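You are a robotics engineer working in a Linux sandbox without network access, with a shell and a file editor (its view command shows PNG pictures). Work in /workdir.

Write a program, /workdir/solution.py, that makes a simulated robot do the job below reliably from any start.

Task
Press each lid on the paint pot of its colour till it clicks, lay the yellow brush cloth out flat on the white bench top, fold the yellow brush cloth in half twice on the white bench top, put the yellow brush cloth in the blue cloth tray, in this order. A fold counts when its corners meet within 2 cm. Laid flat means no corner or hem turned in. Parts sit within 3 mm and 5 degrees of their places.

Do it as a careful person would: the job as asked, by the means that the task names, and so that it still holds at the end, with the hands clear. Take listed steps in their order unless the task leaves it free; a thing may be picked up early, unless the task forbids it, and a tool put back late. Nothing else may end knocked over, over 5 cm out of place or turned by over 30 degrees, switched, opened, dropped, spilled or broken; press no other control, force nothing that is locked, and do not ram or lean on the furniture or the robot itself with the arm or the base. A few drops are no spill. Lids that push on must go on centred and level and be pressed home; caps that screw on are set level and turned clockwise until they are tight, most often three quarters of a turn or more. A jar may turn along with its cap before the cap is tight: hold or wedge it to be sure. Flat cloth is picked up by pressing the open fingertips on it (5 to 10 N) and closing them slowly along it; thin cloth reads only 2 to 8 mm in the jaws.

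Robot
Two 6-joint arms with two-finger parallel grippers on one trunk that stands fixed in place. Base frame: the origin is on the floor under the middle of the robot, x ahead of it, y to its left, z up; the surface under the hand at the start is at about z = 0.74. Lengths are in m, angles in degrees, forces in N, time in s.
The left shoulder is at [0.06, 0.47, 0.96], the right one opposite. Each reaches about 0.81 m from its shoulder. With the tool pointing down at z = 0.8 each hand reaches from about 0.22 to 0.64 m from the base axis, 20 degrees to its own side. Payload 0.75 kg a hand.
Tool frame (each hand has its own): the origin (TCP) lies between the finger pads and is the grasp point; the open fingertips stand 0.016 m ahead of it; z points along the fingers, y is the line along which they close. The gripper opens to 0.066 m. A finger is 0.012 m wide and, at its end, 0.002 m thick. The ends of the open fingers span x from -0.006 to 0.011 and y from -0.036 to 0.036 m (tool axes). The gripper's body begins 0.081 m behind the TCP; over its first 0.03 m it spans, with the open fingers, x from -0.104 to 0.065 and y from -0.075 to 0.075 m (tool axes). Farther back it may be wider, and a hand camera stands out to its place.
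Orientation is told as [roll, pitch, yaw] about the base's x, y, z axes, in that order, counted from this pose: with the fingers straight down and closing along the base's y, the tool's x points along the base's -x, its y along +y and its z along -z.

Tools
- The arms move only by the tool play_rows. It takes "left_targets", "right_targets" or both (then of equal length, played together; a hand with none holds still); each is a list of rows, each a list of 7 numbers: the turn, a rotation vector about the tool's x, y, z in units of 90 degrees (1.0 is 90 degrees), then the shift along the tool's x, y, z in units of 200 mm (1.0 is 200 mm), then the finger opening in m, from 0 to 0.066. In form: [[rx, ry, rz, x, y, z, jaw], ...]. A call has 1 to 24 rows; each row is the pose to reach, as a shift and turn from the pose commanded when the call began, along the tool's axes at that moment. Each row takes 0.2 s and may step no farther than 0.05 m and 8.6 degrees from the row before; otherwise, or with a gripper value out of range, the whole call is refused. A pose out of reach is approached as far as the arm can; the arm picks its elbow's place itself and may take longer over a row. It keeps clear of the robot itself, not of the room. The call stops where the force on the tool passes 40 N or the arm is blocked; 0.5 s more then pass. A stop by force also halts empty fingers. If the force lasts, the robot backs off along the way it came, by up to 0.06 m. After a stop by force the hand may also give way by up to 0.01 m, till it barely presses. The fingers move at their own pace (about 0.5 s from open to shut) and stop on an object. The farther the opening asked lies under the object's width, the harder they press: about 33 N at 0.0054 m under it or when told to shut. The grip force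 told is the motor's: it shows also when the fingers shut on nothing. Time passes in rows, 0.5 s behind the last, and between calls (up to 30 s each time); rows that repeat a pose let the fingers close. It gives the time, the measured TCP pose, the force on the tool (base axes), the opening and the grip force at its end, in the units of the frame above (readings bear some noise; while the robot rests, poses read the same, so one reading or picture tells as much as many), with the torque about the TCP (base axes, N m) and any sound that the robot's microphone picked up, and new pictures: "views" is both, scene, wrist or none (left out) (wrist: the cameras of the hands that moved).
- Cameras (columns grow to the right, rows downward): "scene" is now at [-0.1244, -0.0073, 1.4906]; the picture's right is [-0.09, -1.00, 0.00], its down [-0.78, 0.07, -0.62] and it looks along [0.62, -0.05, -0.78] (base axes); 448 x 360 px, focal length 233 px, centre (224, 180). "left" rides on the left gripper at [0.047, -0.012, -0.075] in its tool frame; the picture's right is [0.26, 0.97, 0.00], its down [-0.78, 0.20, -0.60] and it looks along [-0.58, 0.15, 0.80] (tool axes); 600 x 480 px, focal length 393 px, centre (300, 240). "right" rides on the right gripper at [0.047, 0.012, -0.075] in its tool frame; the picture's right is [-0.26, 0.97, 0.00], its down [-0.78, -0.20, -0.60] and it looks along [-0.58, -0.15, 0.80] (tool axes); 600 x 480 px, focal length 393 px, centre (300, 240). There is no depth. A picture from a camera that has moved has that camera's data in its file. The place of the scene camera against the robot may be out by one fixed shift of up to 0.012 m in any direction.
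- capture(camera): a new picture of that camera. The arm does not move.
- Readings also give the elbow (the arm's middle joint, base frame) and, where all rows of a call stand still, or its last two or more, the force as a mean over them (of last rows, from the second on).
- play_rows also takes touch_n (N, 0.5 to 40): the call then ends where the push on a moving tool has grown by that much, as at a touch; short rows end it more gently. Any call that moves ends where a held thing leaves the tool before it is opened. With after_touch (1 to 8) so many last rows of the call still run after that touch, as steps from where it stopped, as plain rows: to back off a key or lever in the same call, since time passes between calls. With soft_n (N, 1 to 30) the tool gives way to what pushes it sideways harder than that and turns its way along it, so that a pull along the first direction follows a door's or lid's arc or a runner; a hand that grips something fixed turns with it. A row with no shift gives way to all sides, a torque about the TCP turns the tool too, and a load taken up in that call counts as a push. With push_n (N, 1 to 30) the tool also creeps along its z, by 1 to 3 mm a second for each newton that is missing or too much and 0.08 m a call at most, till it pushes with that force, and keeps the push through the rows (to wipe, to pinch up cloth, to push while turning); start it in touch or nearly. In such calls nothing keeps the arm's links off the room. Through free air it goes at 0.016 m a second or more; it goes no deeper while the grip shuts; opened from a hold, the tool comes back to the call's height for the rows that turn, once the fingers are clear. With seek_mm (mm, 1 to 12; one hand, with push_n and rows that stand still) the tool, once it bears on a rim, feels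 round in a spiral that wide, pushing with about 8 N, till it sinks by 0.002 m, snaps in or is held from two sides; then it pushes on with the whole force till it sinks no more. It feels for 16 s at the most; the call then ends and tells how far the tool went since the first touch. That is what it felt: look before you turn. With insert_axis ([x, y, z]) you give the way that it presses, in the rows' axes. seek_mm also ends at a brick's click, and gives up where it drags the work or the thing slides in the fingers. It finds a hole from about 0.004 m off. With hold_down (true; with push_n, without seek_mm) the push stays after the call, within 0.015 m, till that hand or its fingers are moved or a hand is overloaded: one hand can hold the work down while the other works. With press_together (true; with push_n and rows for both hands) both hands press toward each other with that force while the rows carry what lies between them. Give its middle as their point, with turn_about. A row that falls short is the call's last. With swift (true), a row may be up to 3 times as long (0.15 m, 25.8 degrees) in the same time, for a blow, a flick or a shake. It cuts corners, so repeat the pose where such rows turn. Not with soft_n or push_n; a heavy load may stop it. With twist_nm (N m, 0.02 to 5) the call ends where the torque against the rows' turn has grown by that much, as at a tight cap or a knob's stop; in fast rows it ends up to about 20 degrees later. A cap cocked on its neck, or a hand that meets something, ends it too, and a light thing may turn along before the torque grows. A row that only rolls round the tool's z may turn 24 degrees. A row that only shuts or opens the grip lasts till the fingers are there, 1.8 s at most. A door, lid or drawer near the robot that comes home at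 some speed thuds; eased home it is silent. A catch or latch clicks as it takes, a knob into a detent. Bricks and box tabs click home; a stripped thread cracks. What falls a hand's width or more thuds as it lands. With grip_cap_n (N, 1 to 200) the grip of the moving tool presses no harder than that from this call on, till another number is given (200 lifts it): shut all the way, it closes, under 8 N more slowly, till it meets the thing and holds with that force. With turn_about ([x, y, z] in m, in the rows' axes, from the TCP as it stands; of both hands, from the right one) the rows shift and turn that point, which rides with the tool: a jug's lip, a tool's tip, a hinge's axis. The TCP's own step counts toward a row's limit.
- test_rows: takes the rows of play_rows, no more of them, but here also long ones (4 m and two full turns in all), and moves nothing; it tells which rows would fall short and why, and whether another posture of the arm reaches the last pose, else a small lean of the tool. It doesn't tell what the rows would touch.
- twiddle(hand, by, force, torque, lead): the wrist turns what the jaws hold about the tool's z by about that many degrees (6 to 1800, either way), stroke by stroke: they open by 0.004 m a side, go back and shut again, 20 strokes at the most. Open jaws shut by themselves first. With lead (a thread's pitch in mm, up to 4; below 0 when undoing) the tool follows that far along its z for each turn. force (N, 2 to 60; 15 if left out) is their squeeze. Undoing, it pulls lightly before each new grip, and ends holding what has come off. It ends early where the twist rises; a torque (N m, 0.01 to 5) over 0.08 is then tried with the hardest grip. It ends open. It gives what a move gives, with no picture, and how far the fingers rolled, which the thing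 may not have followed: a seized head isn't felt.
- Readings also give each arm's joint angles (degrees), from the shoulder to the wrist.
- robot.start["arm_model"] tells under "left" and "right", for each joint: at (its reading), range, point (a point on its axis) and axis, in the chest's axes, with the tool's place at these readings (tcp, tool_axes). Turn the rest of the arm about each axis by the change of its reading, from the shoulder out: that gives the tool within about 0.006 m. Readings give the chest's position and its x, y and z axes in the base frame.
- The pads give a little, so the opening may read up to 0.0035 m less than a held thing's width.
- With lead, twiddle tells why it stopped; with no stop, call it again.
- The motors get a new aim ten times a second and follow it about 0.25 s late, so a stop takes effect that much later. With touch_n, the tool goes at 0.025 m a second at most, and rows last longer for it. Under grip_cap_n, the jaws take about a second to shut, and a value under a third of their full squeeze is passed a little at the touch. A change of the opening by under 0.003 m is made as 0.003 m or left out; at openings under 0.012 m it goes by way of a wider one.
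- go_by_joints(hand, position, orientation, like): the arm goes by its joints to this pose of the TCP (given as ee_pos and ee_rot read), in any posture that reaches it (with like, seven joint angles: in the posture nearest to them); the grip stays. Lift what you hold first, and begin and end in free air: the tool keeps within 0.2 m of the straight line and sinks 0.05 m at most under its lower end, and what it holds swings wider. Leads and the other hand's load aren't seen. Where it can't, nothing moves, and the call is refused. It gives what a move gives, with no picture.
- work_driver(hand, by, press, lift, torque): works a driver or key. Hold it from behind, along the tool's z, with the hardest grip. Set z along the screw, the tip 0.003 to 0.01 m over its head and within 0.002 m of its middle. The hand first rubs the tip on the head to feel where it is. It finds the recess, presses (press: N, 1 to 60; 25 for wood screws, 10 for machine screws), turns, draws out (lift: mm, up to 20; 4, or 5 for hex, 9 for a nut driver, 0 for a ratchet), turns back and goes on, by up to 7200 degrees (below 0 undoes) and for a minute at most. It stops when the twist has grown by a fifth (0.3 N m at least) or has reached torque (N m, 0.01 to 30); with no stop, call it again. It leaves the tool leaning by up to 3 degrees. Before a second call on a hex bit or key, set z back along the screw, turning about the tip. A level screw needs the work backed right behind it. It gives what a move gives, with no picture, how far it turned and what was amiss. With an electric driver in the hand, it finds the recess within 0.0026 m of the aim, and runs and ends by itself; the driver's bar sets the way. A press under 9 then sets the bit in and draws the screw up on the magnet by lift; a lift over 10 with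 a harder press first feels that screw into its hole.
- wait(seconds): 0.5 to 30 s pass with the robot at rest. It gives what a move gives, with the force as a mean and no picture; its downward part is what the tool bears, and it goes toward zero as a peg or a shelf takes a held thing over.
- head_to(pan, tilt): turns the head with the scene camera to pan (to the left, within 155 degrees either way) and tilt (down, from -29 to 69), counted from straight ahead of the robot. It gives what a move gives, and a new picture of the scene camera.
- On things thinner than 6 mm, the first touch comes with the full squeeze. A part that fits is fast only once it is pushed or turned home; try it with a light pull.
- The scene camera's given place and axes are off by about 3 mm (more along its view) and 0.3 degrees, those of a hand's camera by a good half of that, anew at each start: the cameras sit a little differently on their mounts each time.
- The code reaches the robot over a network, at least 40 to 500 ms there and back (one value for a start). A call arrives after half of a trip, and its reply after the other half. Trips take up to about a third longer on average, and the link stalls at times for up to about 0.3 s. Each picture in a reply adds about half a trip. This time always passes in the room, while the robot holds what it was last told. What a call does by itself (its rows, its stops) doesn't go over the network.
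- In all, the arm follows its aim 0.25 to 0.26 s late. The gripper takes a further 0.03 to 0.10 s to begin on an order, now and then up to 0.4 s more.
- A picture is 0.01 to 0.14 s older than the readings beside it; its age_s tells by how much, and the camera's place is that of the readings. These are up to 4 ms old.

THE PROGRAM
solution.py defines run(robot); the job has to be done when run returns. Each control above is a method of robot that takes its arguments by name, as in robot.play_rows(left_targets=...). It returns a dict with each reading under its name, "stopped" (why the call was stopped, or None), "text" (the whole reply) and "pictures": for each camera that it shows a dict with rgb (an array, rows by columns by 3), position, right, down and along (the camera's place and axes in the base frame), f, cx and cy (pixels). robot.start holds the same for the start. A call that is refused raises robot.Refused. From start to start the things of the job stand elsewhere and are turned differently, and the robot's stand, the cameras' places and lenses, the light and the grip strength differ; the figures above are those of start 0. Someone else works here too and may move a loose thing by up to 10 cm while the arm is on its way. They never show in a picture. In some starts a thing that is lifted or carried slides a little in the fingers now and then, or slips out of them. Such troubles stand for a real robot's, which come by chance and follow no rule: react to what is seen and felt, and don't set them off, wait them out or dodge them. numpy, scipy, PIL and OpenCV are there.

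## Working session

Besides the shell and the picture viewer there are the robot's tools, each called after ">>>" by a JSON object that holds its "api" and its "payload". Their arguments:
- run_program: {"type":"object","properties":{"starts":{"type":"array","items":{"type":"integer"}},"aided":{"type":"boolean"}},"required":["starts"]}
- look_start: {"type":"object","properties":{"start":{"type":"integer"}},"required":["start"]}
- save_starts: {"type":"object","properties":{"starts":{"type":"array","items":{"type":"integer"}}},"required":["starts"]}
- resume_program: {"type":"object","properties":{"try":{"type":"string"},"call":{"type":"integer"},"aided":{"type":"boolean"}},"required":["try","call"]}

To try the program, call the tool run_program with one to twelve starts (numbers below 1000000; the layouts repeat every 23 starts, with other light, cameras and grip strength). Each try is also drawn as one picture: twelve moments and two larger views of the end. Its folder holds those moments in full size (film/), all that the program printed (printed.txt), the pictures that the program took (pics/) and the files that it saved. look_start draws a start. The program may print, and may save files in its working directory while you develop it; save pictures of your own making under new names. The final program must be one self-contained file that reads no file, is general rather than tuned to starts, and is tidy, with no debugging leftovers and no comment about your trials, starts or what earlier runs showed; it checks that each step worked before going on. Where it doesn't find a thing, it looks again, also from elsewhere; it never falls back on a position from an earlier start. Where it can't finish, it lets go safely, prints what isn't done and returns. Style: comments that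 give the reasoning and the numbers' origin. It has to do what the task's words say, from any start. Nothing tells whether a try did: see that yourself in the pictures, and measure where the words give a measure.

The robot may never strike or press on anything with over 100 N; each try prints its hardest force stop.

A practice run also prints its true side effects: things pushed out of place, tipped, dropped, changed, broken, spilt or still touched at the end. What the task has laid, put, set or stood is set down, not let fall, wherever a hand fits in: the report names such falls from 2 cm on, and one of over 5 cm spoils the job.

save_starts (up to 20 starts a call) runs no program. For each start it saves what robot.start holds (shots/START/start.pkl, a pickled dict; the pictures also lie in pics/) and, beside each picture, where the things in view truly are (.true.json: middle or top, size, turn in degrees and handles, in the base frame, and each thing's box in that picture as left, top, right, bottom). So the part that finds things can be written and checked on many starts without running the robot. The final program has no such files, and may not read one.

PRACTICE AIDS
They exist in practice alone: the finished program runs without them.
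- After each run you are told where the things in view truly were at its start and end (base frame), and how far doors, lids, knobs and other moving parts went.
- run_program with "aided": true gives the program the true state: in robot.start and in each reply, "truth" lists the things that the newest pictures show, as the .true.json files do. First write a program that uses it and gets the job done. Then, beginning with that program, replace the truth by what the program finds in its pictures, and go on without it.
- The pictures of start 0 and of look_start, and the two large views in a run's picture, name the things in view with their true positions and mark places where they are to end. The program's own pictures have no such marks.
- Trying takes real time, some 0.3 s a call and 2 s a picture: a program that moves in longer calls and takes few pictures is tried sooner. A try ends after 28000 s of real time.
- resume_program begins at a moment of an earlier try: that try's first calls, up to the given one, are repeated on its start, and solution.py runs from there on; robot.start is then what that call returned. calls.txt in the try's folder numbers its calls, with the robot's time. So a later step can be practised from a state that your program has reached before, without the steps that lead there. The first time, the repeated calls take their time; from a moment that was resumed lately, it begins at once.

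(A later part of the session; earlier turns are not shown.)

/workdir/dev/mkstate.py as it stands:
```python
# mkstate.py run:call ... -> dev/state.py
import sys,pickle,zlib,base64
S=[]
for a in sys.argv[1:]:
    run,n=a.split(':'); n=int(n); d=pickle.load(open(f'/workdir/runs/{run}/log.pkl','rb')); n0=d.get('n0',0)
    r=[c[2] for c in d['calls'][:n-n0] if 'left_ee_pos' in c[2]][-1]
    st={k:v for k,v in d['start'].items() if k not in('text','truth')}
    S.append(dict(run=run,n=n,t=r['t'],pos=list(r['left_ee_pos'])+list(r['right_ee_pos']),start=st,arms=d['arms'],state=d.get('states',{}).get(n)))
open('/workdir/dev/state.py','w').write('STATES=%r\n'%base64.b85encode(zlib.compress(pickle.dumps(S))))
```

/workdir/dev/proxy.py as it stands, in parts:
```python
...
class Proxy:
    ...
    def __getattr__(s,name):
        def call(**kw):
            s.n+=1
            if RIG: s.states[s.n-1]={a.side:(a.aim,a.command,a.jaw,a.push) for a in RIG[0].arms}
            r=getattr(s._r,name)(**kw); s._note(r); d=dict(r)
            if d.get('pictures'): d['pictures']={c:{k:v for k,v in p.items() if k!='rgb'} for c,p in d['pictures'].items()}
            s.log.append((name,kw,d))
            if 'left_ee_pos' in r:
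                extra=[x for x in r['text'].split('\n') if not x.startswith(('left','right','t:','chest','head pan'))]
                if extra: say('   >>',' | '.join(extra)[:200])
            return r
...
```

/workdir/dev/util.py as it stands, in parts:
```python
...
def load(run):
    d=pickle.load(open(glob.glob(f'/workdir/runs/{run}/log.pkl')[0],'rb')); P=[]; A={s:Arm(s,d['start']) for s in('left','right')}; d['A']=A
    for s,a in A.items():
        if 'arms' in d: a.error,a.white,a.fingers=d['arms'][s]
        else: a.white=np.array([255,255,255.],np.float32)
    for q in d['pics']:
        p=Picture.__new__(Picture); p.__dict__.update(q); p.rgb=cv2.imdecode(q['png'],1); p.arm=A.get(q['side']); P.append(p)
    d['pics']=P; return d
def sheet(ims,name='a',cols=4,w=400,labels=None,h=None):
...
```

View /workdir/dev/a.png

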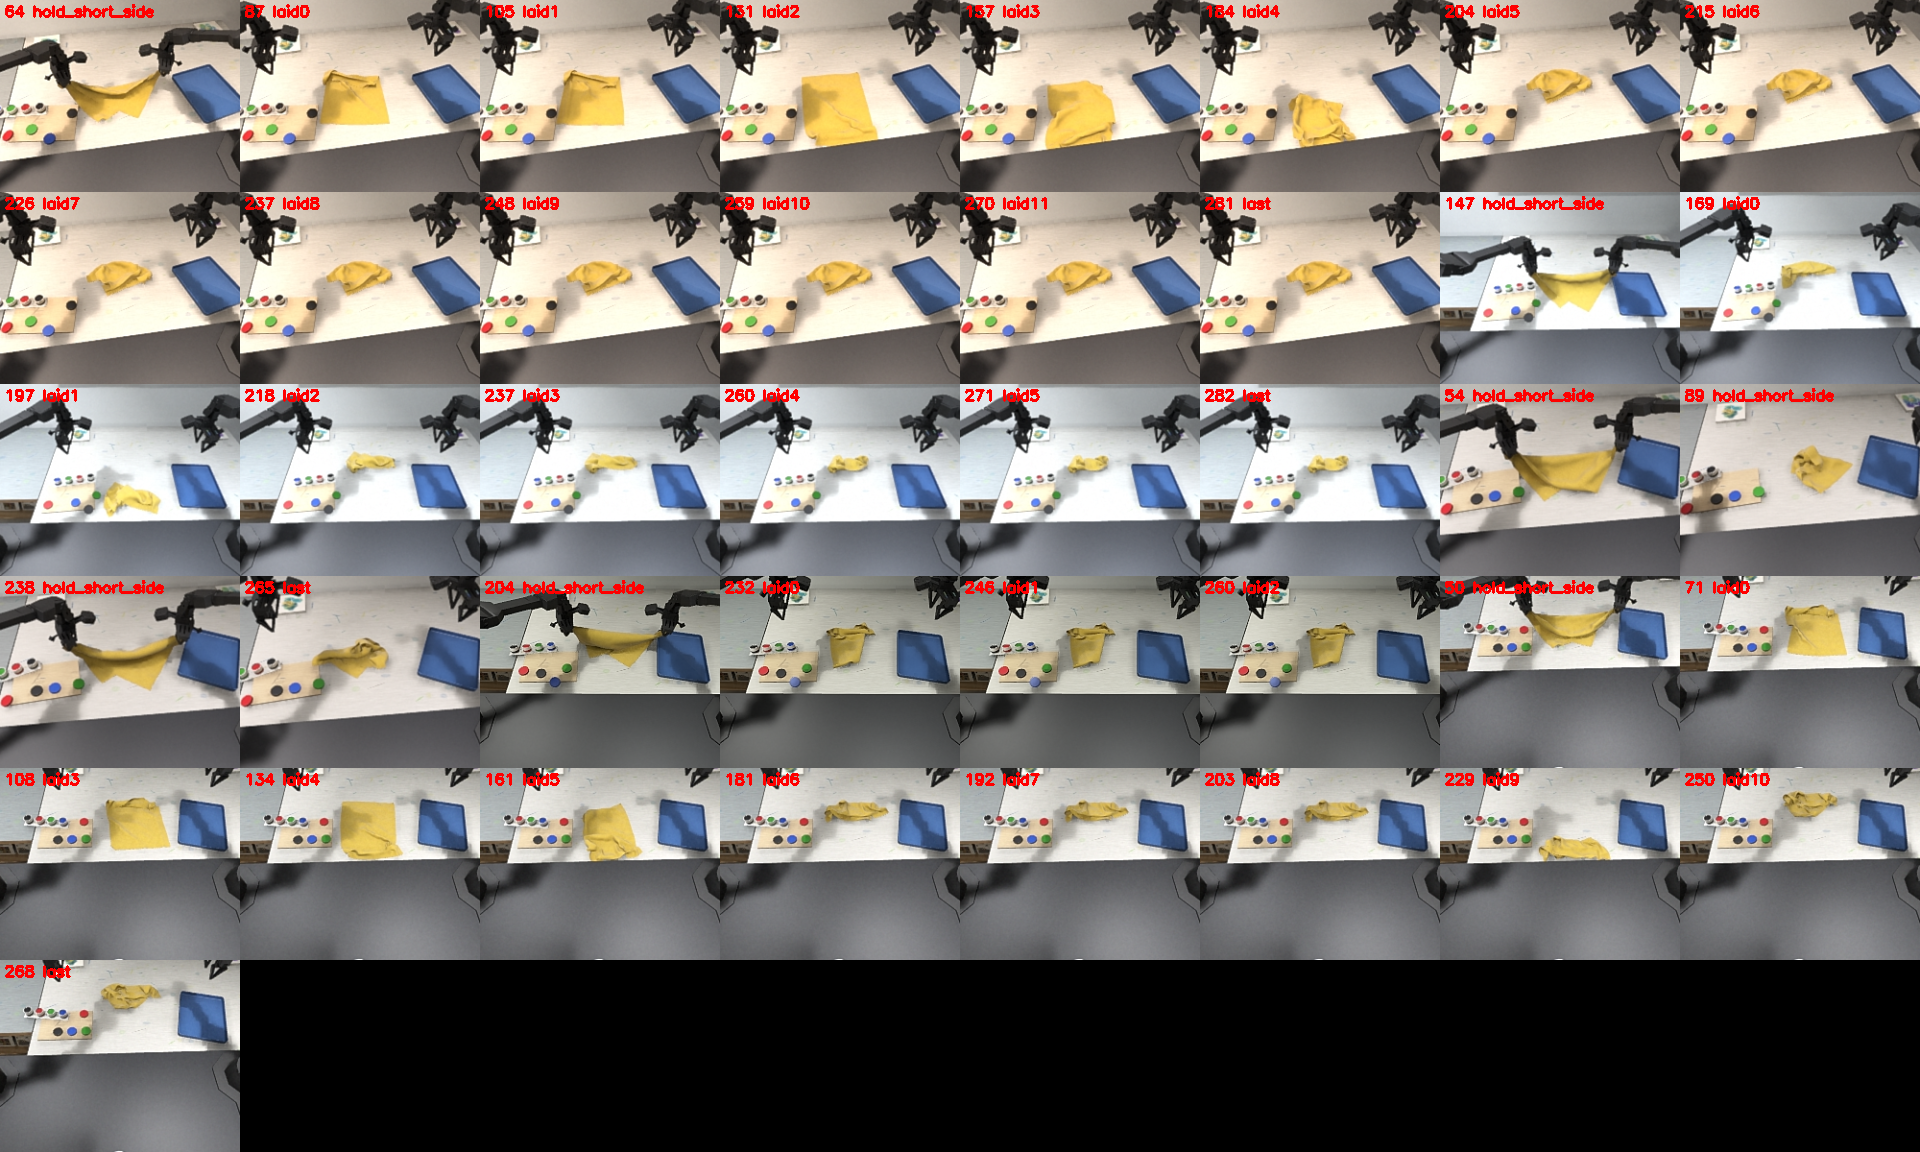

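```bash
cd /workdir; sed -i "s/if not x.startswith(('left','right','t:','chest','head pan'))/if not x.startswith(('left','right','t:','chest','head pan','stops so far'))/" dev/proxy.py; sed -i 's/| tr /| grep -v "LEFT" | cut -c1-150 | head -${N:-24} | tr /' dev/sm; cd dev; ./lg 023_start2 'laid2 own|laid1 own|prerel own' 150|head -3; ./lg 023_start14 'laid4 own' 150; python3 -c "
from util import *
ims=[]
for r,a,b in (('2',110,131),('14',113,134)):
  ims+=[p for p in load('023_start'+r)['pics'] if a<=p.n<b and p.side!='scene']
sheet([p.rgb for p in ims],'a',4,480,[f'{p.n} {p.tag}' for p in ims])
"
```

```text
[105 245/449] laid1 own [[0.287 -0.175 0.743] [0.517 -0.146 0.753] [0.538 0.065 0.748] [0.337 0.108 0.741]] open 0.66 top 0.788 w [0.0656, 0.066] d [[
[122 290/524] prerel own [[0.238 -0.173 0.758] [0.586 -0.203 0.757] [0.607 0.076 0.741] [0.242 0.003 0.748]] open 0.83 top 0.773 w [0.0024, 0.0024] d 
[131 305/542] laid2 own [[0.21 -0.214 0.741] [0.586 -0.203 0.757] [0.606 0.077 0.741] [0.234 0.006 0.741]] open 0.9 top 0.774 w [0.066, 0.066] d [[0.5
[134 304/500] laid4 own [[0.256 -0.226 0.741] [0.571 -0.212 0.755] [0.601 0.069 0.741] [0.263 0.039 0.745]] open 0.83 top 0.769 w [0.0661, 0.0661] d [
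```

View /workdir/dev/a.png

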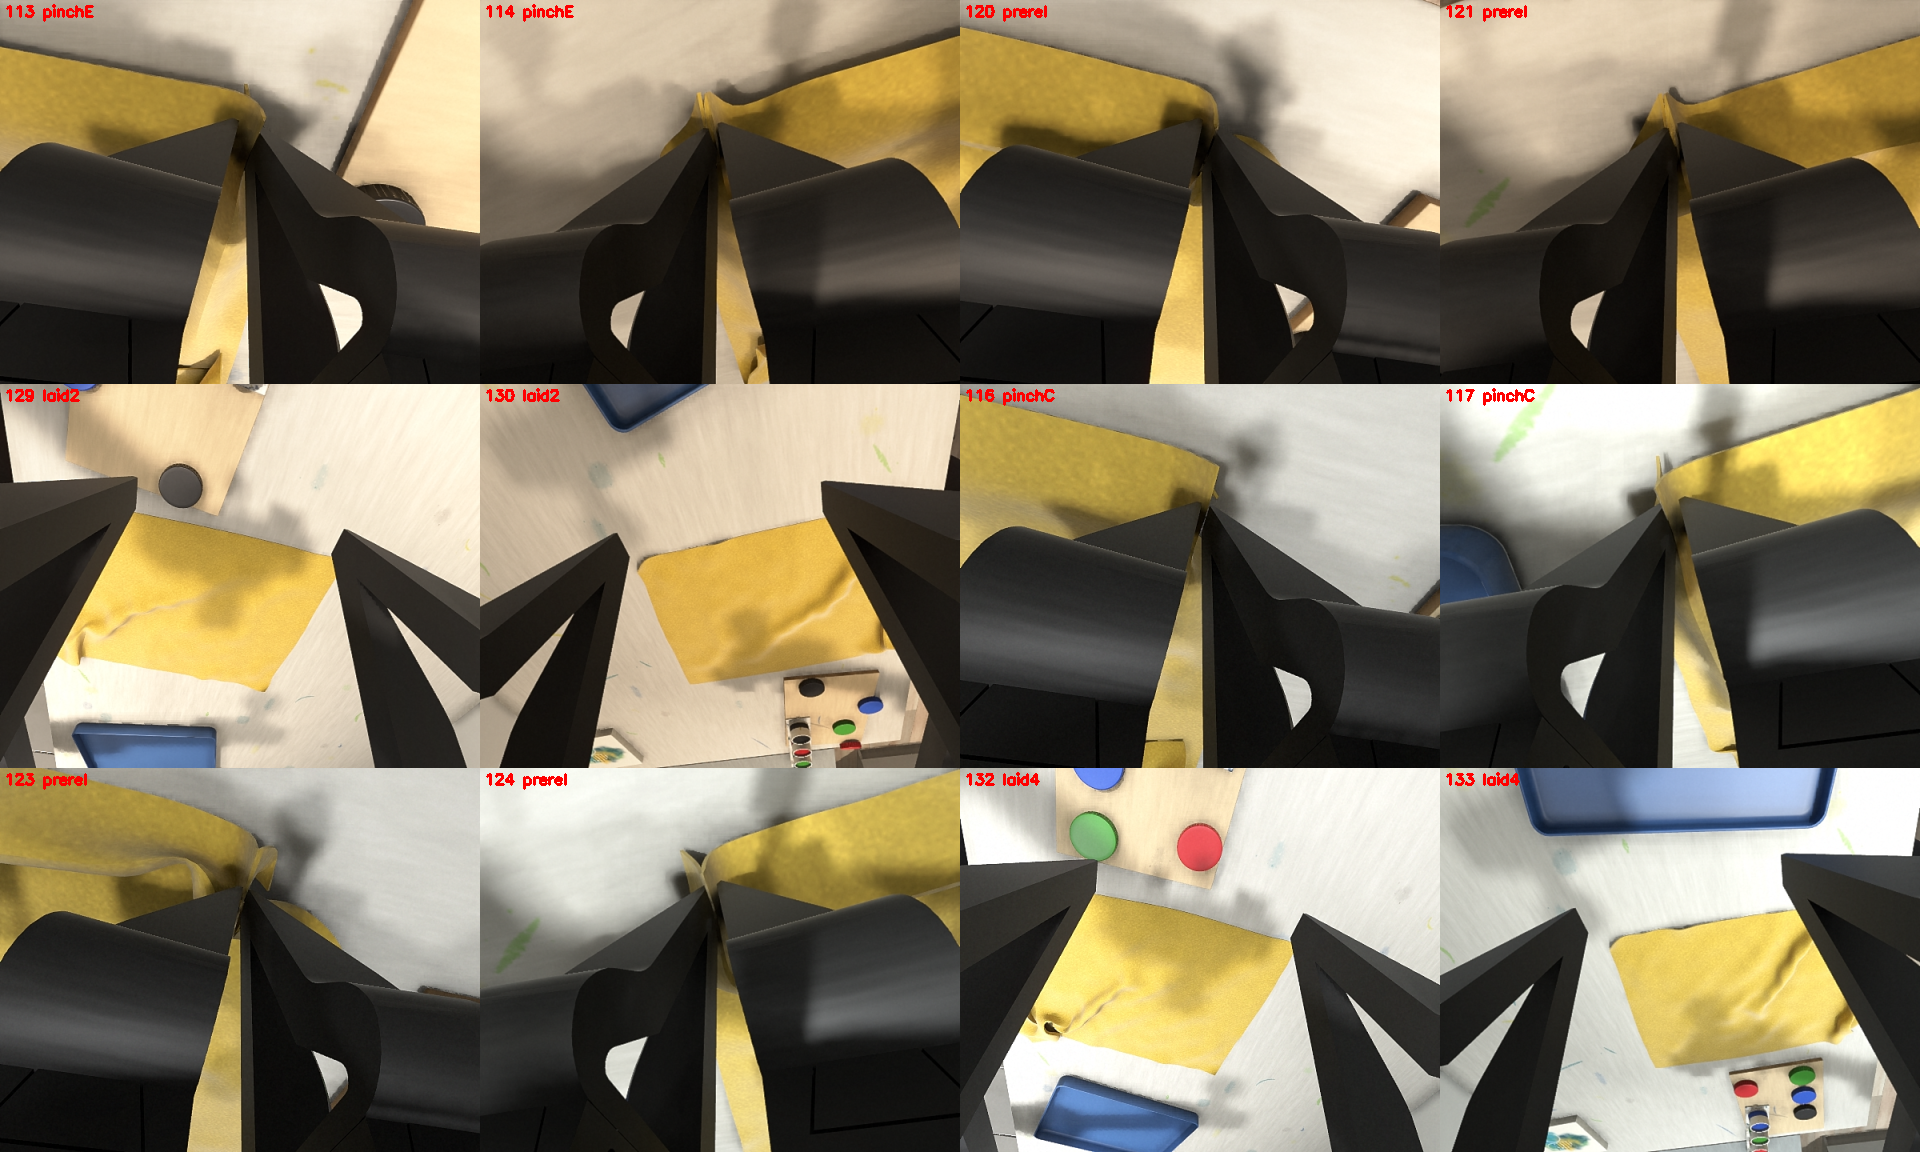

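```bash
cd /workdir; wc -l src/*.py dev/*.py
```

```text
   198 src/00_head.py
   344 src/10_arm.py
   131 src/20_calib.py
   193 src/30_round.py
   201 src/40_lids.py
    80 src/50_see.py
   201 src/60_unfold.py
   131 src/70_flat.py
    42 dev/_x.py
    61 dev/an1.py
    10 dev/an10.py
    11 dev/an11.py
    16 dev/an12.py
    10 dev/an13.py
    11 dev/an14.py
    77 dev/an2.py
    40 dev/an3.py
    30 dev/an4.py
    17 dev/an5.py
    17 dev/an6.py
    19 dev/an7.py
    23 dev/an8.py
    22 dev/an9.py
    77 dev/base0.py
    12 dev/cache.py
    12 dev/calls.py
    15 dev/fake.py
    23 dev/lay.py
    22 dev/mkcache.py
     9 dev/mkstate.py
    10 dev/ortho.py
    66 dev/proxy.py
  1479 dev/sol.py
     1 dev/state.py
    12 dev/t1.py
    21 dev/trace.py
    27 dev/util.py
    27 dev/x1.py
    18 dev/x10.py
    16 dev/x11.py
     6 dev/x12.py
    49 dev/x13.py
    31 dev/x14.py
    26 dev/x15.py
    13 dev/x2.py
    17 dev/x3.py
    16 dev/x4.py
    18 dev/x5.py
    38 dev/x6.py
    20 dev/x7.py
    14 dev/x8.py
     6 dev/x9.py
     5 dev/xc.py
    26 dev/xd.py
  4017 total
```

```bash
cd /workdir; cat src/00_head.py src/10_arm.py
```

```text
"""Lids on the paint pots; brush cloth spread, folded twice and put in its tray."""
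import itertools
import re

import cv2
import numpy as np
from scipy import ndimage
from scipy.optimize import least_squares, linear_sum_assignment

BENCH_Z = 0.74    # height of the bench top, from the robot's description
TIP = 0.016       # the fingertips stand this far ahead of the TCP
OPEN = 0.066      # widest opening of the jaws
UP = np.array([0.0, 0.0, 1.0])
FINGERS_DOWN = np.diag([-1.0, 1.0, -1.0])   # tool axes at roll = pitch = yaw = 0


class Setback(Exception):
    """An attempt at a step has failed; the message says why."""


# ---------------------------------------------------------------- geometry

def norm(v):
    return np.linalg.norm(v, axis=-1)


def unit(v):
    v = np.asarray(v, float)
    return v / np.maximum(norm(v), 1e-12)[..., None]


def turn(vector):
    """Rotation matrix of a rotation vector (radians)."""
    return cv2.Rodrigues(np.asarray(vector, float))[0]


def turn_vector(matrix):
    """Rotation vector of a matrix; unlike OpenCV's it is exact for tiny angles too."""
    skew = (matrix - matrix.T)[[2, 0, 1], [1, 2, 0]] / 2
    sine, cosine = norm(skew), (np.trace(matrix) - 1) / 2
    if cosine < -0.99:
        return cv2.Rodrigues(matrix)[0].ravel()
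    return skew if sine < 1e-9 else skew * np.arctan2(sine, cosine) / sine


def heading(degrees):
    """Level unit vector at this angle from the base's x."""
    return np.array([np.cos(np.radians(degrees)), np.sin(np.radians(degrees)), 0.0])


def bearing(v):
    return float(np.degrees(np.arctan2(v[1], v[0])))


def wrap(degrees, period=360):
    return (degrees + period / 2) % period - period / 2


def at_height(point, z):
    return np.array([point[0], point[1], z])


def tool_axes(yaw=0.0, tilt=0.0, toward=0.0):
    """Fingers down, closing across the bearing `yaw` (the way the hand's camera
    looks), then leaned by `tilt` so that they point out to the bearing `toward`."""
    return turn(np.radians(tilt) * heading(toward - 90)) @ turn(np.radians(yaw) * UP) @ FINGERS_DOWN


def lean_and_yaw(axes):
    """Split tool axes into the level rotation vector that leans the fingers, and the yaw."""
    across = np.cross(-UP, axes[:, 2])
    lean = unit(across) * np.arctan2(norm(across), -axes[2, 2])
    return lean, bearing(-(turn(-lean) @ axes)[:, 0])


def axes_from_reading(angles):
    roll, pitch, yaw = np.radians(angles)
    return turn([0, 0, yaw]) @ turn([0, pitch, 0]) @ turn([roll, 0, 0]) @ FINGERS_DOWN


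def reading_from_axes(axes):
    m = axes @ FINGERS_DOWN
    return np.degrees([np.arctan2(m[2, 1], m[2, 2]), -np.arcsin(m[2, 0]), np.arctan2(m[1, 0], m[0, 0])])


def blur(image, sigma):
    return cv2.GaussianBlur(image, (0, 0), sigma)


def disc(radius):
    size = 2 * int(round(radius)) + 1
    return cv2.getStructuringElement(cv2.MORPH_ELLIPSE, (size, size))


def grow(mask, radius):
    return cv2.dilate(mask.astype(np.uint8), disc(radius)) > 0


def shrink(mask, radius):
    return cv2.erode(mask.astype(np.uint8), disc(radius)) > 0


class Grid:
    """A plan of the bench: rows run along x, columns along y, `step` metres apart."""

    def __init__(self, x0, x1, y0, y1, step):
        self.origin, self.step = np.array([x0, y0]), step
        self.shape = (int((x1 - x0) / step), int((y1 - y0) / step))

    def cells(self, points):
        """(column, row) of points."""
        return ((np.asarray(points)[..., :2] - self.origin) / self.step)[..., ::-1]

    def points(self, cells, z=BENCH_Z):
        xy = np.asarray(cells, float)[..., ::-1] * self.step + self.origin
        return np.concatenate([xy, np.full(xy.shape[:-1] + (1,), z)], -1)

    def everywhere(self, z=BENCH_Z):
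        return self.points(np.indices(self.shape)[::-1].transpose(1, 2, 0), z)

    def read(self, image, points, outside=0.0):
        cells = self.cells(points)
        return ndimage.map_coordinates(np.asarray(image, np.float32), [cells[..., 1], cells[..., 0]],
                                       order=1, cval=outside)


def once(method):
    """Keep what a method without arguments returns."""
    def kept(self):
        known = self.__dict__.setdefault("known", {})
        if method not in known:
            known[method] = method(self)
        return known[method]
    return kept


class Picture:
    """A picture with its camera's place and axes (right, down, along) in the base frame."""

    def __init__(self, data, arm=None):
        self.rgb = np.asarray(data["rgb"])
        self.focal = data["f"]
        self.centre = np.array([data["cx"], data["cy"]]) - 0.5
        self.told = (np.array(data["position"], float), np.array([data["right"], data["down"], data["along"]]).T)
        self.position, self.axes = self.told
        self.arm = arm
        if arm is not None:
            self.joints, self.width = arm.q.copy(), arm.width
            self.correct(arm.error)

    def correct(self, error):
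        """Move a hand camera from where it was read to where it is, given the arm's errors."""
        read_tcp, read_axes = self.arm.forward(self.joints)
        self.tip, self.tool = self.arm.true_pose(self.joints, error)
        self.position = self.tip + self.tool @ (read_axes.T @ (self.told[0] - read_tcp) + error[11:14] - TIP * UP)
        self.axes = self.tool @ turn(error[14:17]) @ read_axes.T @ self.told[1]

    def pixels(self, points):
        local = (points - self.position) @ self.axes
        return local[..., :2] / np.maximum(local[..., 2:], 1e-3) * self.focal + self.centre

    def rays(self, pixels):
        flat = (np.asarray(pixels, float) - self.centre) / self.focal
        return np.concatenate([flat, np.ones(flat.shape[:-1] + (1,))], -1) @ self.axes.T

    def on_level(self, pixels, z=BENCH_Z):
        """Where the rays through these pixels meet the height z."""
        rays = self.rays(pixels)
        return self.position + rays * (z - self.position[2]) / np.minimum(rays[..., 2:], -1e-3)

    def from_above(self, image, grid, z=BENCH_Z):
        """`image` (of this picture's size) as a plan of the level z; 0 where it shows nothing."""
        pixels = self.pixels(grid.everywhere(z)).astype(np.float32)
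        return cv2.remap(np.asarray(image, np.float32), pixels.clip(-9, 9999), None, cv2.INTER_LINEAR)

    @once
    def smooth(self):
        return blur(self.rgb.astype(np.float32), 0.7)

    @once
    def hidden(self):
        """1 where the hand's own fingers are in the way."""
        return np.zeros(self.rgb.shape[:2], np.float32) if self.arm is None else self.arm.fingers.astype(np.float32)

    @once
    def balanced(self):
        """Colours as shares of the bench's white, which takes out exposure and colour cast.
        The bench fills the brightest part of every picture that is used."""
        image = self.rgb.astype(np.float32)
        least = blur(image, 1.5).min(2)
        low, high = np.percentile(least, [80, 97])
        return image / image[(least >= low) & (least <= high)].mean(0).clip(1)

    def tinted(self):
        """Colours freed of the camera's cast alone; this also serves where no bench is in view."""
        if self.arm is None:
            return self.balanced()
        return self.rgb.astype(np.float32) / self.arm.white


# ---------------------------------------------------------------- the arms

JOINTS = [0, 1, 3, 4, 5, 6]   # of the seven that are listed, the third doesn't move
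UPPER_ARM, FOREARM, HAND = 0.306, 0.3, 0.2   # lengths from arm_model; the hand's is wrist to TCP
# Corners of the gripper's body from the fingertips, in tool axes, as described.
BODY = np.array([[x, y, -0.081 - TIP] for x in (-0.104, 0.065) for y in (-0.075, 0.075)])
# The hand as balls (x, y, z from the fingertips in tool axes, radius), taken from pictures of it:
# fingers, their rail, the camera, the box opposite, and the wrist.
BALLS = np.array([[0, 0, -0.035, 0.028], [0.003, 0, -0.07, 0.04], [0, -0.055, -0.105, 0.028], [0, 0.055, -0.105, 0.028],
                  [0.052, 0, -0.1, 0.018], [-0.085, 0, -0.135, 0.033], [-0.01, 0, -0.13, 0.04], [0, 0, -0.18, 0.035],
                  [0, 0, -0.225, 0.04]])
ROBOT_FRONT, ROBOT_FRONT_TOP = 0.185, 0.94   # test_rows keeps those corners ahead of this x, up to this z
# How the soft joints answer, measured as command minus reading on the resting arm:
STIFFNESS = np.array([43.0, 265.0, 227.0, 10.0, 37.0, 10.4])   # N m per radian
FRICTION = np.radians([0.24, 0.65, 0.44, 0.0, 0.08, 0.3])      # lag behind the last movement
SAG = np.radians([0.0, 2.36, 1.7, 0.0, 6.0, 0.0])              # per metre of the hand's lever
# Spread of the errors in the readings: six joint zeros, shift (3) and lean (2) of the
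# arm's foot, shift (3) and turn (3) of the camera on its mount. They follow the
# description: tool 2 to 6 degrees and some mm off, cameras about 2 mm and 0.2 degrees.
ERROR_SPREAD = np.r_[np.radians([1.5, 0.7, 0.9, 4, 3, 4]), 0.005, 0.005, 0.003, np.radians([0.3, 0.3]),
                     [0.0015] * 3, np.radians([0.2] * 3)]


def balls(position, axes):
    return position + BALLS[:, :3] @ axes.T


def gap(first, second):
    """The room between two hands at these poses."""
    return (norm(balls(*first)[:, None] - balls(*second)) - BALLS[:, 3] - BALLS[:, 3:]).min()


class Arm:
    """One arm's kinematics and state. Joint vectors are motor readings in radians;
    poses are true ones, of the point between the fingertips, unless they come from forward()."""

    def __init__(self, side, start):
        model, chest = start["arm_model"][side], np.array(start["chest position"])
        self.side = side
        self.sign = 1 if side == "left" else -1
        self.at = np.radians(model["at"])[JOINTS]
        self.limits = np.radians(model["range"])[JOINTS]
        self.joint_axes = unit(np.array(model["axis"])[JOINTS])
        self.joint_points = np.array(model["point"])[JOINTS] + chest
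        self.tcp = np.array(model["tcp"]) + chest
        self.tool = turn(turn_vector(np.array(model["tool_axes"]).T @ FINGERS_DOWN)) @ FINGERS_DOWN
        self.shoulder = self.joint_points[1]
        self.error = np.zeros(len(ERROR_SPREAD))
        self.read(start)
        self.aim = self.q.copy()             # joints that the arm is meant to stand at
        self.command = self.forward(self.q)  # the pose that the next rows count from
        self.jaw = OPEN                      # opening asked for
        self.push = np.zeros(3)              # force that the tool is meant to press with
        self.white = self.fingers = None     # its camera's white, and the pixels of the open fingers

    def chain(self, q):
        """Each joint's axis and point, and the tool's pose, at joint angles q."""
        rotation, shift, axes, points = np.eye(3), np.zeros(3), [], []
        for axis, point, angle in zip(self.joint_axes, self.joint_points, q - self.at):
            axes.append(rotation @ axis)
            points.append(rotation @ point + shift)
            step = turn(axes[-1] * angle)
            rotation, shift = step @ rotation, step @ (shift - points[-1]) + points[-1]
        return np.array(axes), np.array(points), rotation @ self.tcp + shift, rotation @ self.tool

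    def forward(self, q):
        return self.chain(q)[2:]

    def inverse(self, position, axes, q):
        """Joints near q that give this pose (Newton's method), or None."""
        for _ in range(25):
            joint_axes, points, tcp, tool = self.chain(q)
            miss = np.r_[position - tcp, turn_vector(axes @ tool.T)]
            if norm(miss) < 1e-5:
                return q
            jacobian = np.hstack([np.cross(joint_axes, tcp - points), joint_axes]).T
            step = np.linalg.solve(jacobian.T @ jacobian + 1e-7 * np.eye(6), jacobian.T @ miss)
            q = q + step * min(1.0, 0.6 / max(abs(step)))
        return None

    def true_pose(self, q, error=None):
        error = self.error if error is None else error
        position, axes = self.forward(q + error[:6])
        lean = turn([error[9], error[10], 0])
        return self.shoulder + error[6:9] + lean @ (position + TIP * axes[:, 2] - self.shoulder), lean @ axes

    def joints_for(self, position, axes, near=None):
        """Readings at which the tool truly has this pose, or None if it is out of reach."""
        lean = turn([self.error[9], self.error[10], 0])
        position = self.shoulder + lean.T @ (position - self.shoulder - self.error[6:9])
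        axes = lean.T @ axes
        position = position - TIP * axes[:, 2]
        wrist = position - HAND * axes[:, 2] - self.shoulder
        if norm(wrist) > UPPER_ARM + FOREARM - 0.004:
            return None
        if near is None:
            way = self.sign * bearing(wrist)
            near = np.radians([-way, 20, 80, 0, 70, wrap(self.sign * bearing(axes[:, 1]) - self.sign * 90 - way)])
        q = self.inverse(position, axes, near + self.error[:6])
        if q is None:
            return None
        q = q - self.error[:6]
        room = np.radians(2)   # left for the sag and friction allowances
        return q if np.all((q > self.limits[:, 0] + room) & (q < self.limits[:, 1] - room)) else None

    def reaches(self, position, fingers):
        """Whether the tips can be at `position` with the fingers along these directions, short of a
        straight elbow, with the upper arm within 77 degrees of upright (its stop is at 81) and the
        wrist bent by less than 115 (its stop is at 126)."""
        wrist = position - (HAND + TIP) * fingers - self.shoulder - self.error[6:9]
        span = norm(wrist)
        bend = np.arccos(np.clip((UPPER_ARM ** 2 + span ** 2 - FOREARM ** 2) / (2 * UPPER_ARM * span), -1, 1))
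        slope = np.arctan2(norm(wrist[..., :2]), wrist[..., 2])
        along = (unit(wrist[..., :2]) * fingers[..., :2]).sum(-1) * np.sin(slope + bend) + fingers[..., 2] * np.cos(slope + bend)
        return (span < 0.595) & (slope - bend < np.radians(77)) & (along > np.cos(np.radians(115)))

    def can(self, position, axes):
        """Whether the hand can take this pose, with its body clear of the robot's own, the wrist's
        roll short of its stops, and the wrist bent: rows can't lead through a straight one."""
        body = position + BODY @ axes.T
        clear = np.all((body[:, 0] > ROBOT_FRONT) | (body[:, 2] > ROBOT_FRONT_TOP))
        rolled = abs(wrap(lean_and_yaw(axes)[1] - self.outward(position)))
        if not (clear and rolled < 150 and self.reaches(position, axes[:, 2])):
            return False
        q = self.joints_for(position, axes)
        return q is not None and q[4] > np.radians(14)

    def leaned_to_reach(self, position, axes):
        """`axes` leaned outward by the least that brings `position` within reach, or None."""
        pivot, fingers = heading(self.outward(position) - 90), axes[:, 2]
        angles = np.radians(np.arange(0, 90, 0.5))[:, None]
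        leaned = (fingers * np.cos(angles) + np.cross(pivot, fingers) * np.sin(angles)
                  + pivot * (pivot @ fingers) * (1 - np.cos(angles)))
        fine = self.reaches(position, leaned)
        return turn(pivot * angles[fine.argmax()]) @ axes if fine.any() else None

    def command_for(self, q, moving=0.0, push=np.zeros(3)):
        """The pose to ask for so that the soft joints end up at q, pressing with `push`."""
        axes, points, tcp, tool = self.chain(q)
        weight = np.cross(tcp - 0.14 * tool[:, 2] - points, -UP)
        pressing = np.cross(tcp + TIP * tool[:, 2] - points, push)
        return self.forward(q - SAG * (axes * weight).sum(1) + FRICTION * moving
                            + (axes * pressing).sum(1) / STIFFNESS)

    def as_numbers(self, position, axes, jaw, push, before=None):
        """Position (3), lean (3), yaw, jaw and push (3) in one vector that can be interpolated.
        The yaw is kept within half a turn of the arm's own bearing, as the wrist's roll is."""
        numbers = np.zeros(11) if before is None else before.copy()
        for part, value in ((slice(0, 3), position), (7, jaw), (slice(8, 11), push)):
            if value is not None:
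                numbers[part] = value
        if axes is not None:
            numbers[3:6], yaw = lean_and_yaw(axes)
            numbers[6] = np.radians(self.outward(numbers) + wrap(yaw - self.outward(numbers)))
        return numbers

    def read(self, reply):
        key = self.side + "_"
        # The pose is told more finely than the joints are.
        told = np.radians(reply[key + "joint angles"])[JOINTS]
        fine = self.inverse(np.array(reply[key + "ee_pos"]), axes_from_reading(reply[key + "ee_rot"]), told)
        self.q = fine if fine is not None and max(abs(fine - told)) < 0.05 else told
        self.width = reply[key + "width"]
        self.force = np.array(reply.get(key + "mean force", reply[key + "force"]))

    @property
    def position(self):
        return self.true_pose(self.q)[0]

    @property
    def axes(self):
        return self.true_pose(self.q)[1]

    @property
    def aimed(self):
        return self.true_pose(self.aim)

    def outward(self, point):
        """Bearing of a point as seen from the shoulder."""
        return bearing(np.asarray(point)[:2] - self.shoulder[:2])


class Way:
    """A waypoint; what is left out stays as it was."""

    def __init__(self, position=None, axes=None, jaw=None, push=None):
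        self.position, self.axes, self.jaw, self.push = position, axes, jaw, push


class Rig:
    """The robot, moved and read in true base coordinates."""

    def __init__(self, robot):
        self.robot = robot
        self.left, self.right = self.arms = [Arm(side, robot.start) for side in ("left", "right")]
        self.reply = robot.start
        self.heard = ""

    def other(self, arm):
        return self.right if arm is self.left else self.left

    def take(self, reply):
        self.reply = reply
        self.heard += str(reply.get("heard", ""))
        for arm in self.arms:
            arm.read(reply)
        return reply

    def wait(self, seconds=0.5):
        self.take(self.robot.wait(seconds=seconds))

    def look(self, arm=None):
        """A picture from this arm's camera, or from the scene camera."""
        name = arm.side if arm else "scene"
        return Picture(self.robot.capture(camera=name)["pictures"][name], arm)

    def swing(self, arm, position, axes):
        """Go by the joints, through free air. This also tells exactly what is commanded."""
        position = np.asarray(position, float)
        axes = arm.leaned_to_reach(position, axes)
        q = None if axes is None else arm.joints_for(position, axes)
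        if q is None:
            raise Setback("a pose is out of reach")
        self.swing_to(arm, q, 2)

    def swing_to(self, arm, q, halvings):
        command = arm.command_for(q)
        like = np.zeros(7)
        like[JOINTS] = np.degrees(q)
        try:
            self.take(self.robot.go_by_joints(hand=arm.side, position=command[0].tolist(),
                                              orientation=reading_from_axes(command[1]).tolist(), like=like.tolist()))
        except self.robot.Refused as refusal:
            if not halvings:
                raise Setback(str(refusal)) from refusal
            # A wide arc is refused for straying from the straight line; its halves stray less.
            self.swing_to(arm, (arm.aim + q) / 2, halvings - 1)
            self.swing_to(arm, q, halvings - 1)
        arm.aim, arm.command, arm.push = q, command, np.zeros(3)

    def move(self, ways, speed=0.15, **options):
        """Lead one or both arms ({arm: [Way, ...]}) along straight lines, in step with each
        other; a hand leans outward where it must to reach."""
        rows = {arm: [] for arm in ways}
        joints = {arm: arm.aim for arm in ways}
        moving = {arm: np.zeros(6) for arm in ways}
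        state = {arm: arm.as_numbers(*arm.aimed, arm.jaw, arm.push) for arm in ways}
        for leg in zip(*ways.values()):
            goal = {arm: arm.as_numbers(way.position, way.axes, way.jaw, way.push, state[arm])
                    for arm, way in zip(ways, leg)}
            change = np.abs([goal[arm] - state[arm] for arm in ways])
            # A row lasts 0.2 s. It turns by 6 degrees and adds 3 N at most; in slow moves the
            # jaws go 6 mm a row.
            count = int(np.ceil(max(norm(change[:, :3]).max() / (0.2 * speed), norm(change[:, 3:7]).max() / 0.105,
                                    change[:, 7].max() / 0.006 * (speed < 0.1), change[:, 8:].max() / 3, 0.5)))
            for arm in ways:
                for now in np.linspace(state[arm], goal[arm], count + 1)[1:]:
                    axes = arm.leaned_to_reach(now[:3], turn(now[3:6]) @ turn(now[6] * UP) @ FINGERS_DOWN)
                    q = None if axes is None else arm.joints_for(now[:3], axes, joints[arm])
                    if q is None:
                        raise Setback("a pose is out of reach")
                    # Friction turns round within about 0.15 degrees of a joint's movement.
                    moving[arm] = np.clip(moving[arm] + (q - joints[arm]) / np.radians(0.15), -1, 1)
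                    joints[arm] = q
                    rows[arm].append((arm.command_for(q, moving[arm], now[8:]), now[7], q, now[8:]))
            state = goal
        # Let the arm catch up, then drop the friction allowance, or it would creep on.
        for arm, played in rows.items():
            _, jaw, q, push = played[-1]
            played += [played[-1], (arm.command_for(q, 0.0, push), jaw, q, push)]
        self.play(rows, **options)

    def play(self, rows, **options):
        """Play rows of (commanded pose, jaw, aimed joints, push), 24 to a call."""
        while any(rows.values()):
            rows = self.within_limits(rows, 3 if options.get("swift") else 1)
            targets = {}
            for arm, played in rows.items():
                origin, frame = arm.command
                targets[arm.side + "_targets"] = [
                    [*(turn_vector(frame.T @ axes) / (np.pi / 2)).tolist(),
                     *(frame.T @ (position - origin) / 0.2).tolist(), float(np.clip(jaw, 0, OPEN))]
                    for (position, axes), jaw, _, _ in played[:24]]
            reply = self.take(self.robot.play_rows(**targets, **options))
            # A call also ends when the fingers lose touch with something. That is no reason to
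            # stay there; what they hold is told by their opening afterwards.
            lost = re.search(r"row (\d+).*left the tool", reply["stopped"] or "")
            done = int(lost[1]) if lost else 24
            for arm, played in rows.items():
                arm.command, arm.jaw, arm.aim, arm.push = played[:done][-1]
                if reply["stopped"]:
                    arm.command = arm.forward(arm.q)
            if not lost and (reply["stopped"] or "out of reach" in reply["text"]):
                for arm in rows:
                    arm.aim, arm.command, arm.push = arm.q.copy(), arm.forward(arm.q), np.zeros(3)
                raise Setback(reply["stopped"] or "an arm couldn't follow its path")
            rows = {arm: played[min(done, len(played) - bool(lost)):] for arm, played in rows.items()}

    @staticmethod
    def within_limits(rows, factor):
        """Split rows that would step farther than the 0.05 m and 8.6 degrees allowed."""
        out = {arm: [] for arm in rows}
        before = {arm: arm.command for arm in rows}
        for step in zip(*rows.values()):
            change = {arm: (row[0][0] - before[arm][0], turn_vector(before[arm][1].T @ row[0][1]))
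                      for arm, row in zip(rows, step)}
            count = int(max(max(norm(shift) / 0.049, np.degrees(norm(twist)) / 8.4)
                            for shift, twist in change.values()) / factor) + 1
            for arm, row in zip(rows, step):
                (position, axes), (shift, twist) = before[arm], change[arm]
                out[arm] += [((position + shift * k / count, axes @ turn(twist * k / count)), *row[1:])
                             for k in range(1, count + 1)]
                before[arm] = row[0]
        return out

    def go(self, arm, position=None, axes=None, jaw=None, push=None, **options):
        self.move({arm: [Way(position, axes, jaw, push)]}, **options)

    def shift(self, arm, vector, **options):
        self.go(arm, arm.aimed[0] + np.asarray(vector), **options)

    def rise(self, arm, height, **options):
        if arm.aimed[0][2] < height - 0.001:
            self.go(arm, at_height(arm.aimed[0], height), **options)

    def travel(self, arm, position, axes, height, jaw=None, speed=0.15):
        """Up to `height` at least, across, and down to `position`."""
        start = arm.aimed[0]
        self.move({arm: [Way(at_height(start, max(height, start[2]))),
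                                Way(at_height(position, max(height, position[2])), axes, jaw), Way(position)]}, speed)

    def settle(self, *arms, within=0.001):
        """Nudge joints that friction has left short of their aim."""
        for _ in range(3):
            if all(norm(arm.position - arm.aimed[0]) < within for arm in arms):
                return
            rows = {}
            for arm in arms:
                moving = np.clip((arm.aim - arm.q) / np.radians(0.12), -1.15, 1.15)
                rows[arm] = [(arm.command_for(arm.aim, share * moving), arm.jaw, arm.aim, np.zeros(3))
                             for share in (1, 1, 1, 0)]
            self.play(rows)
```

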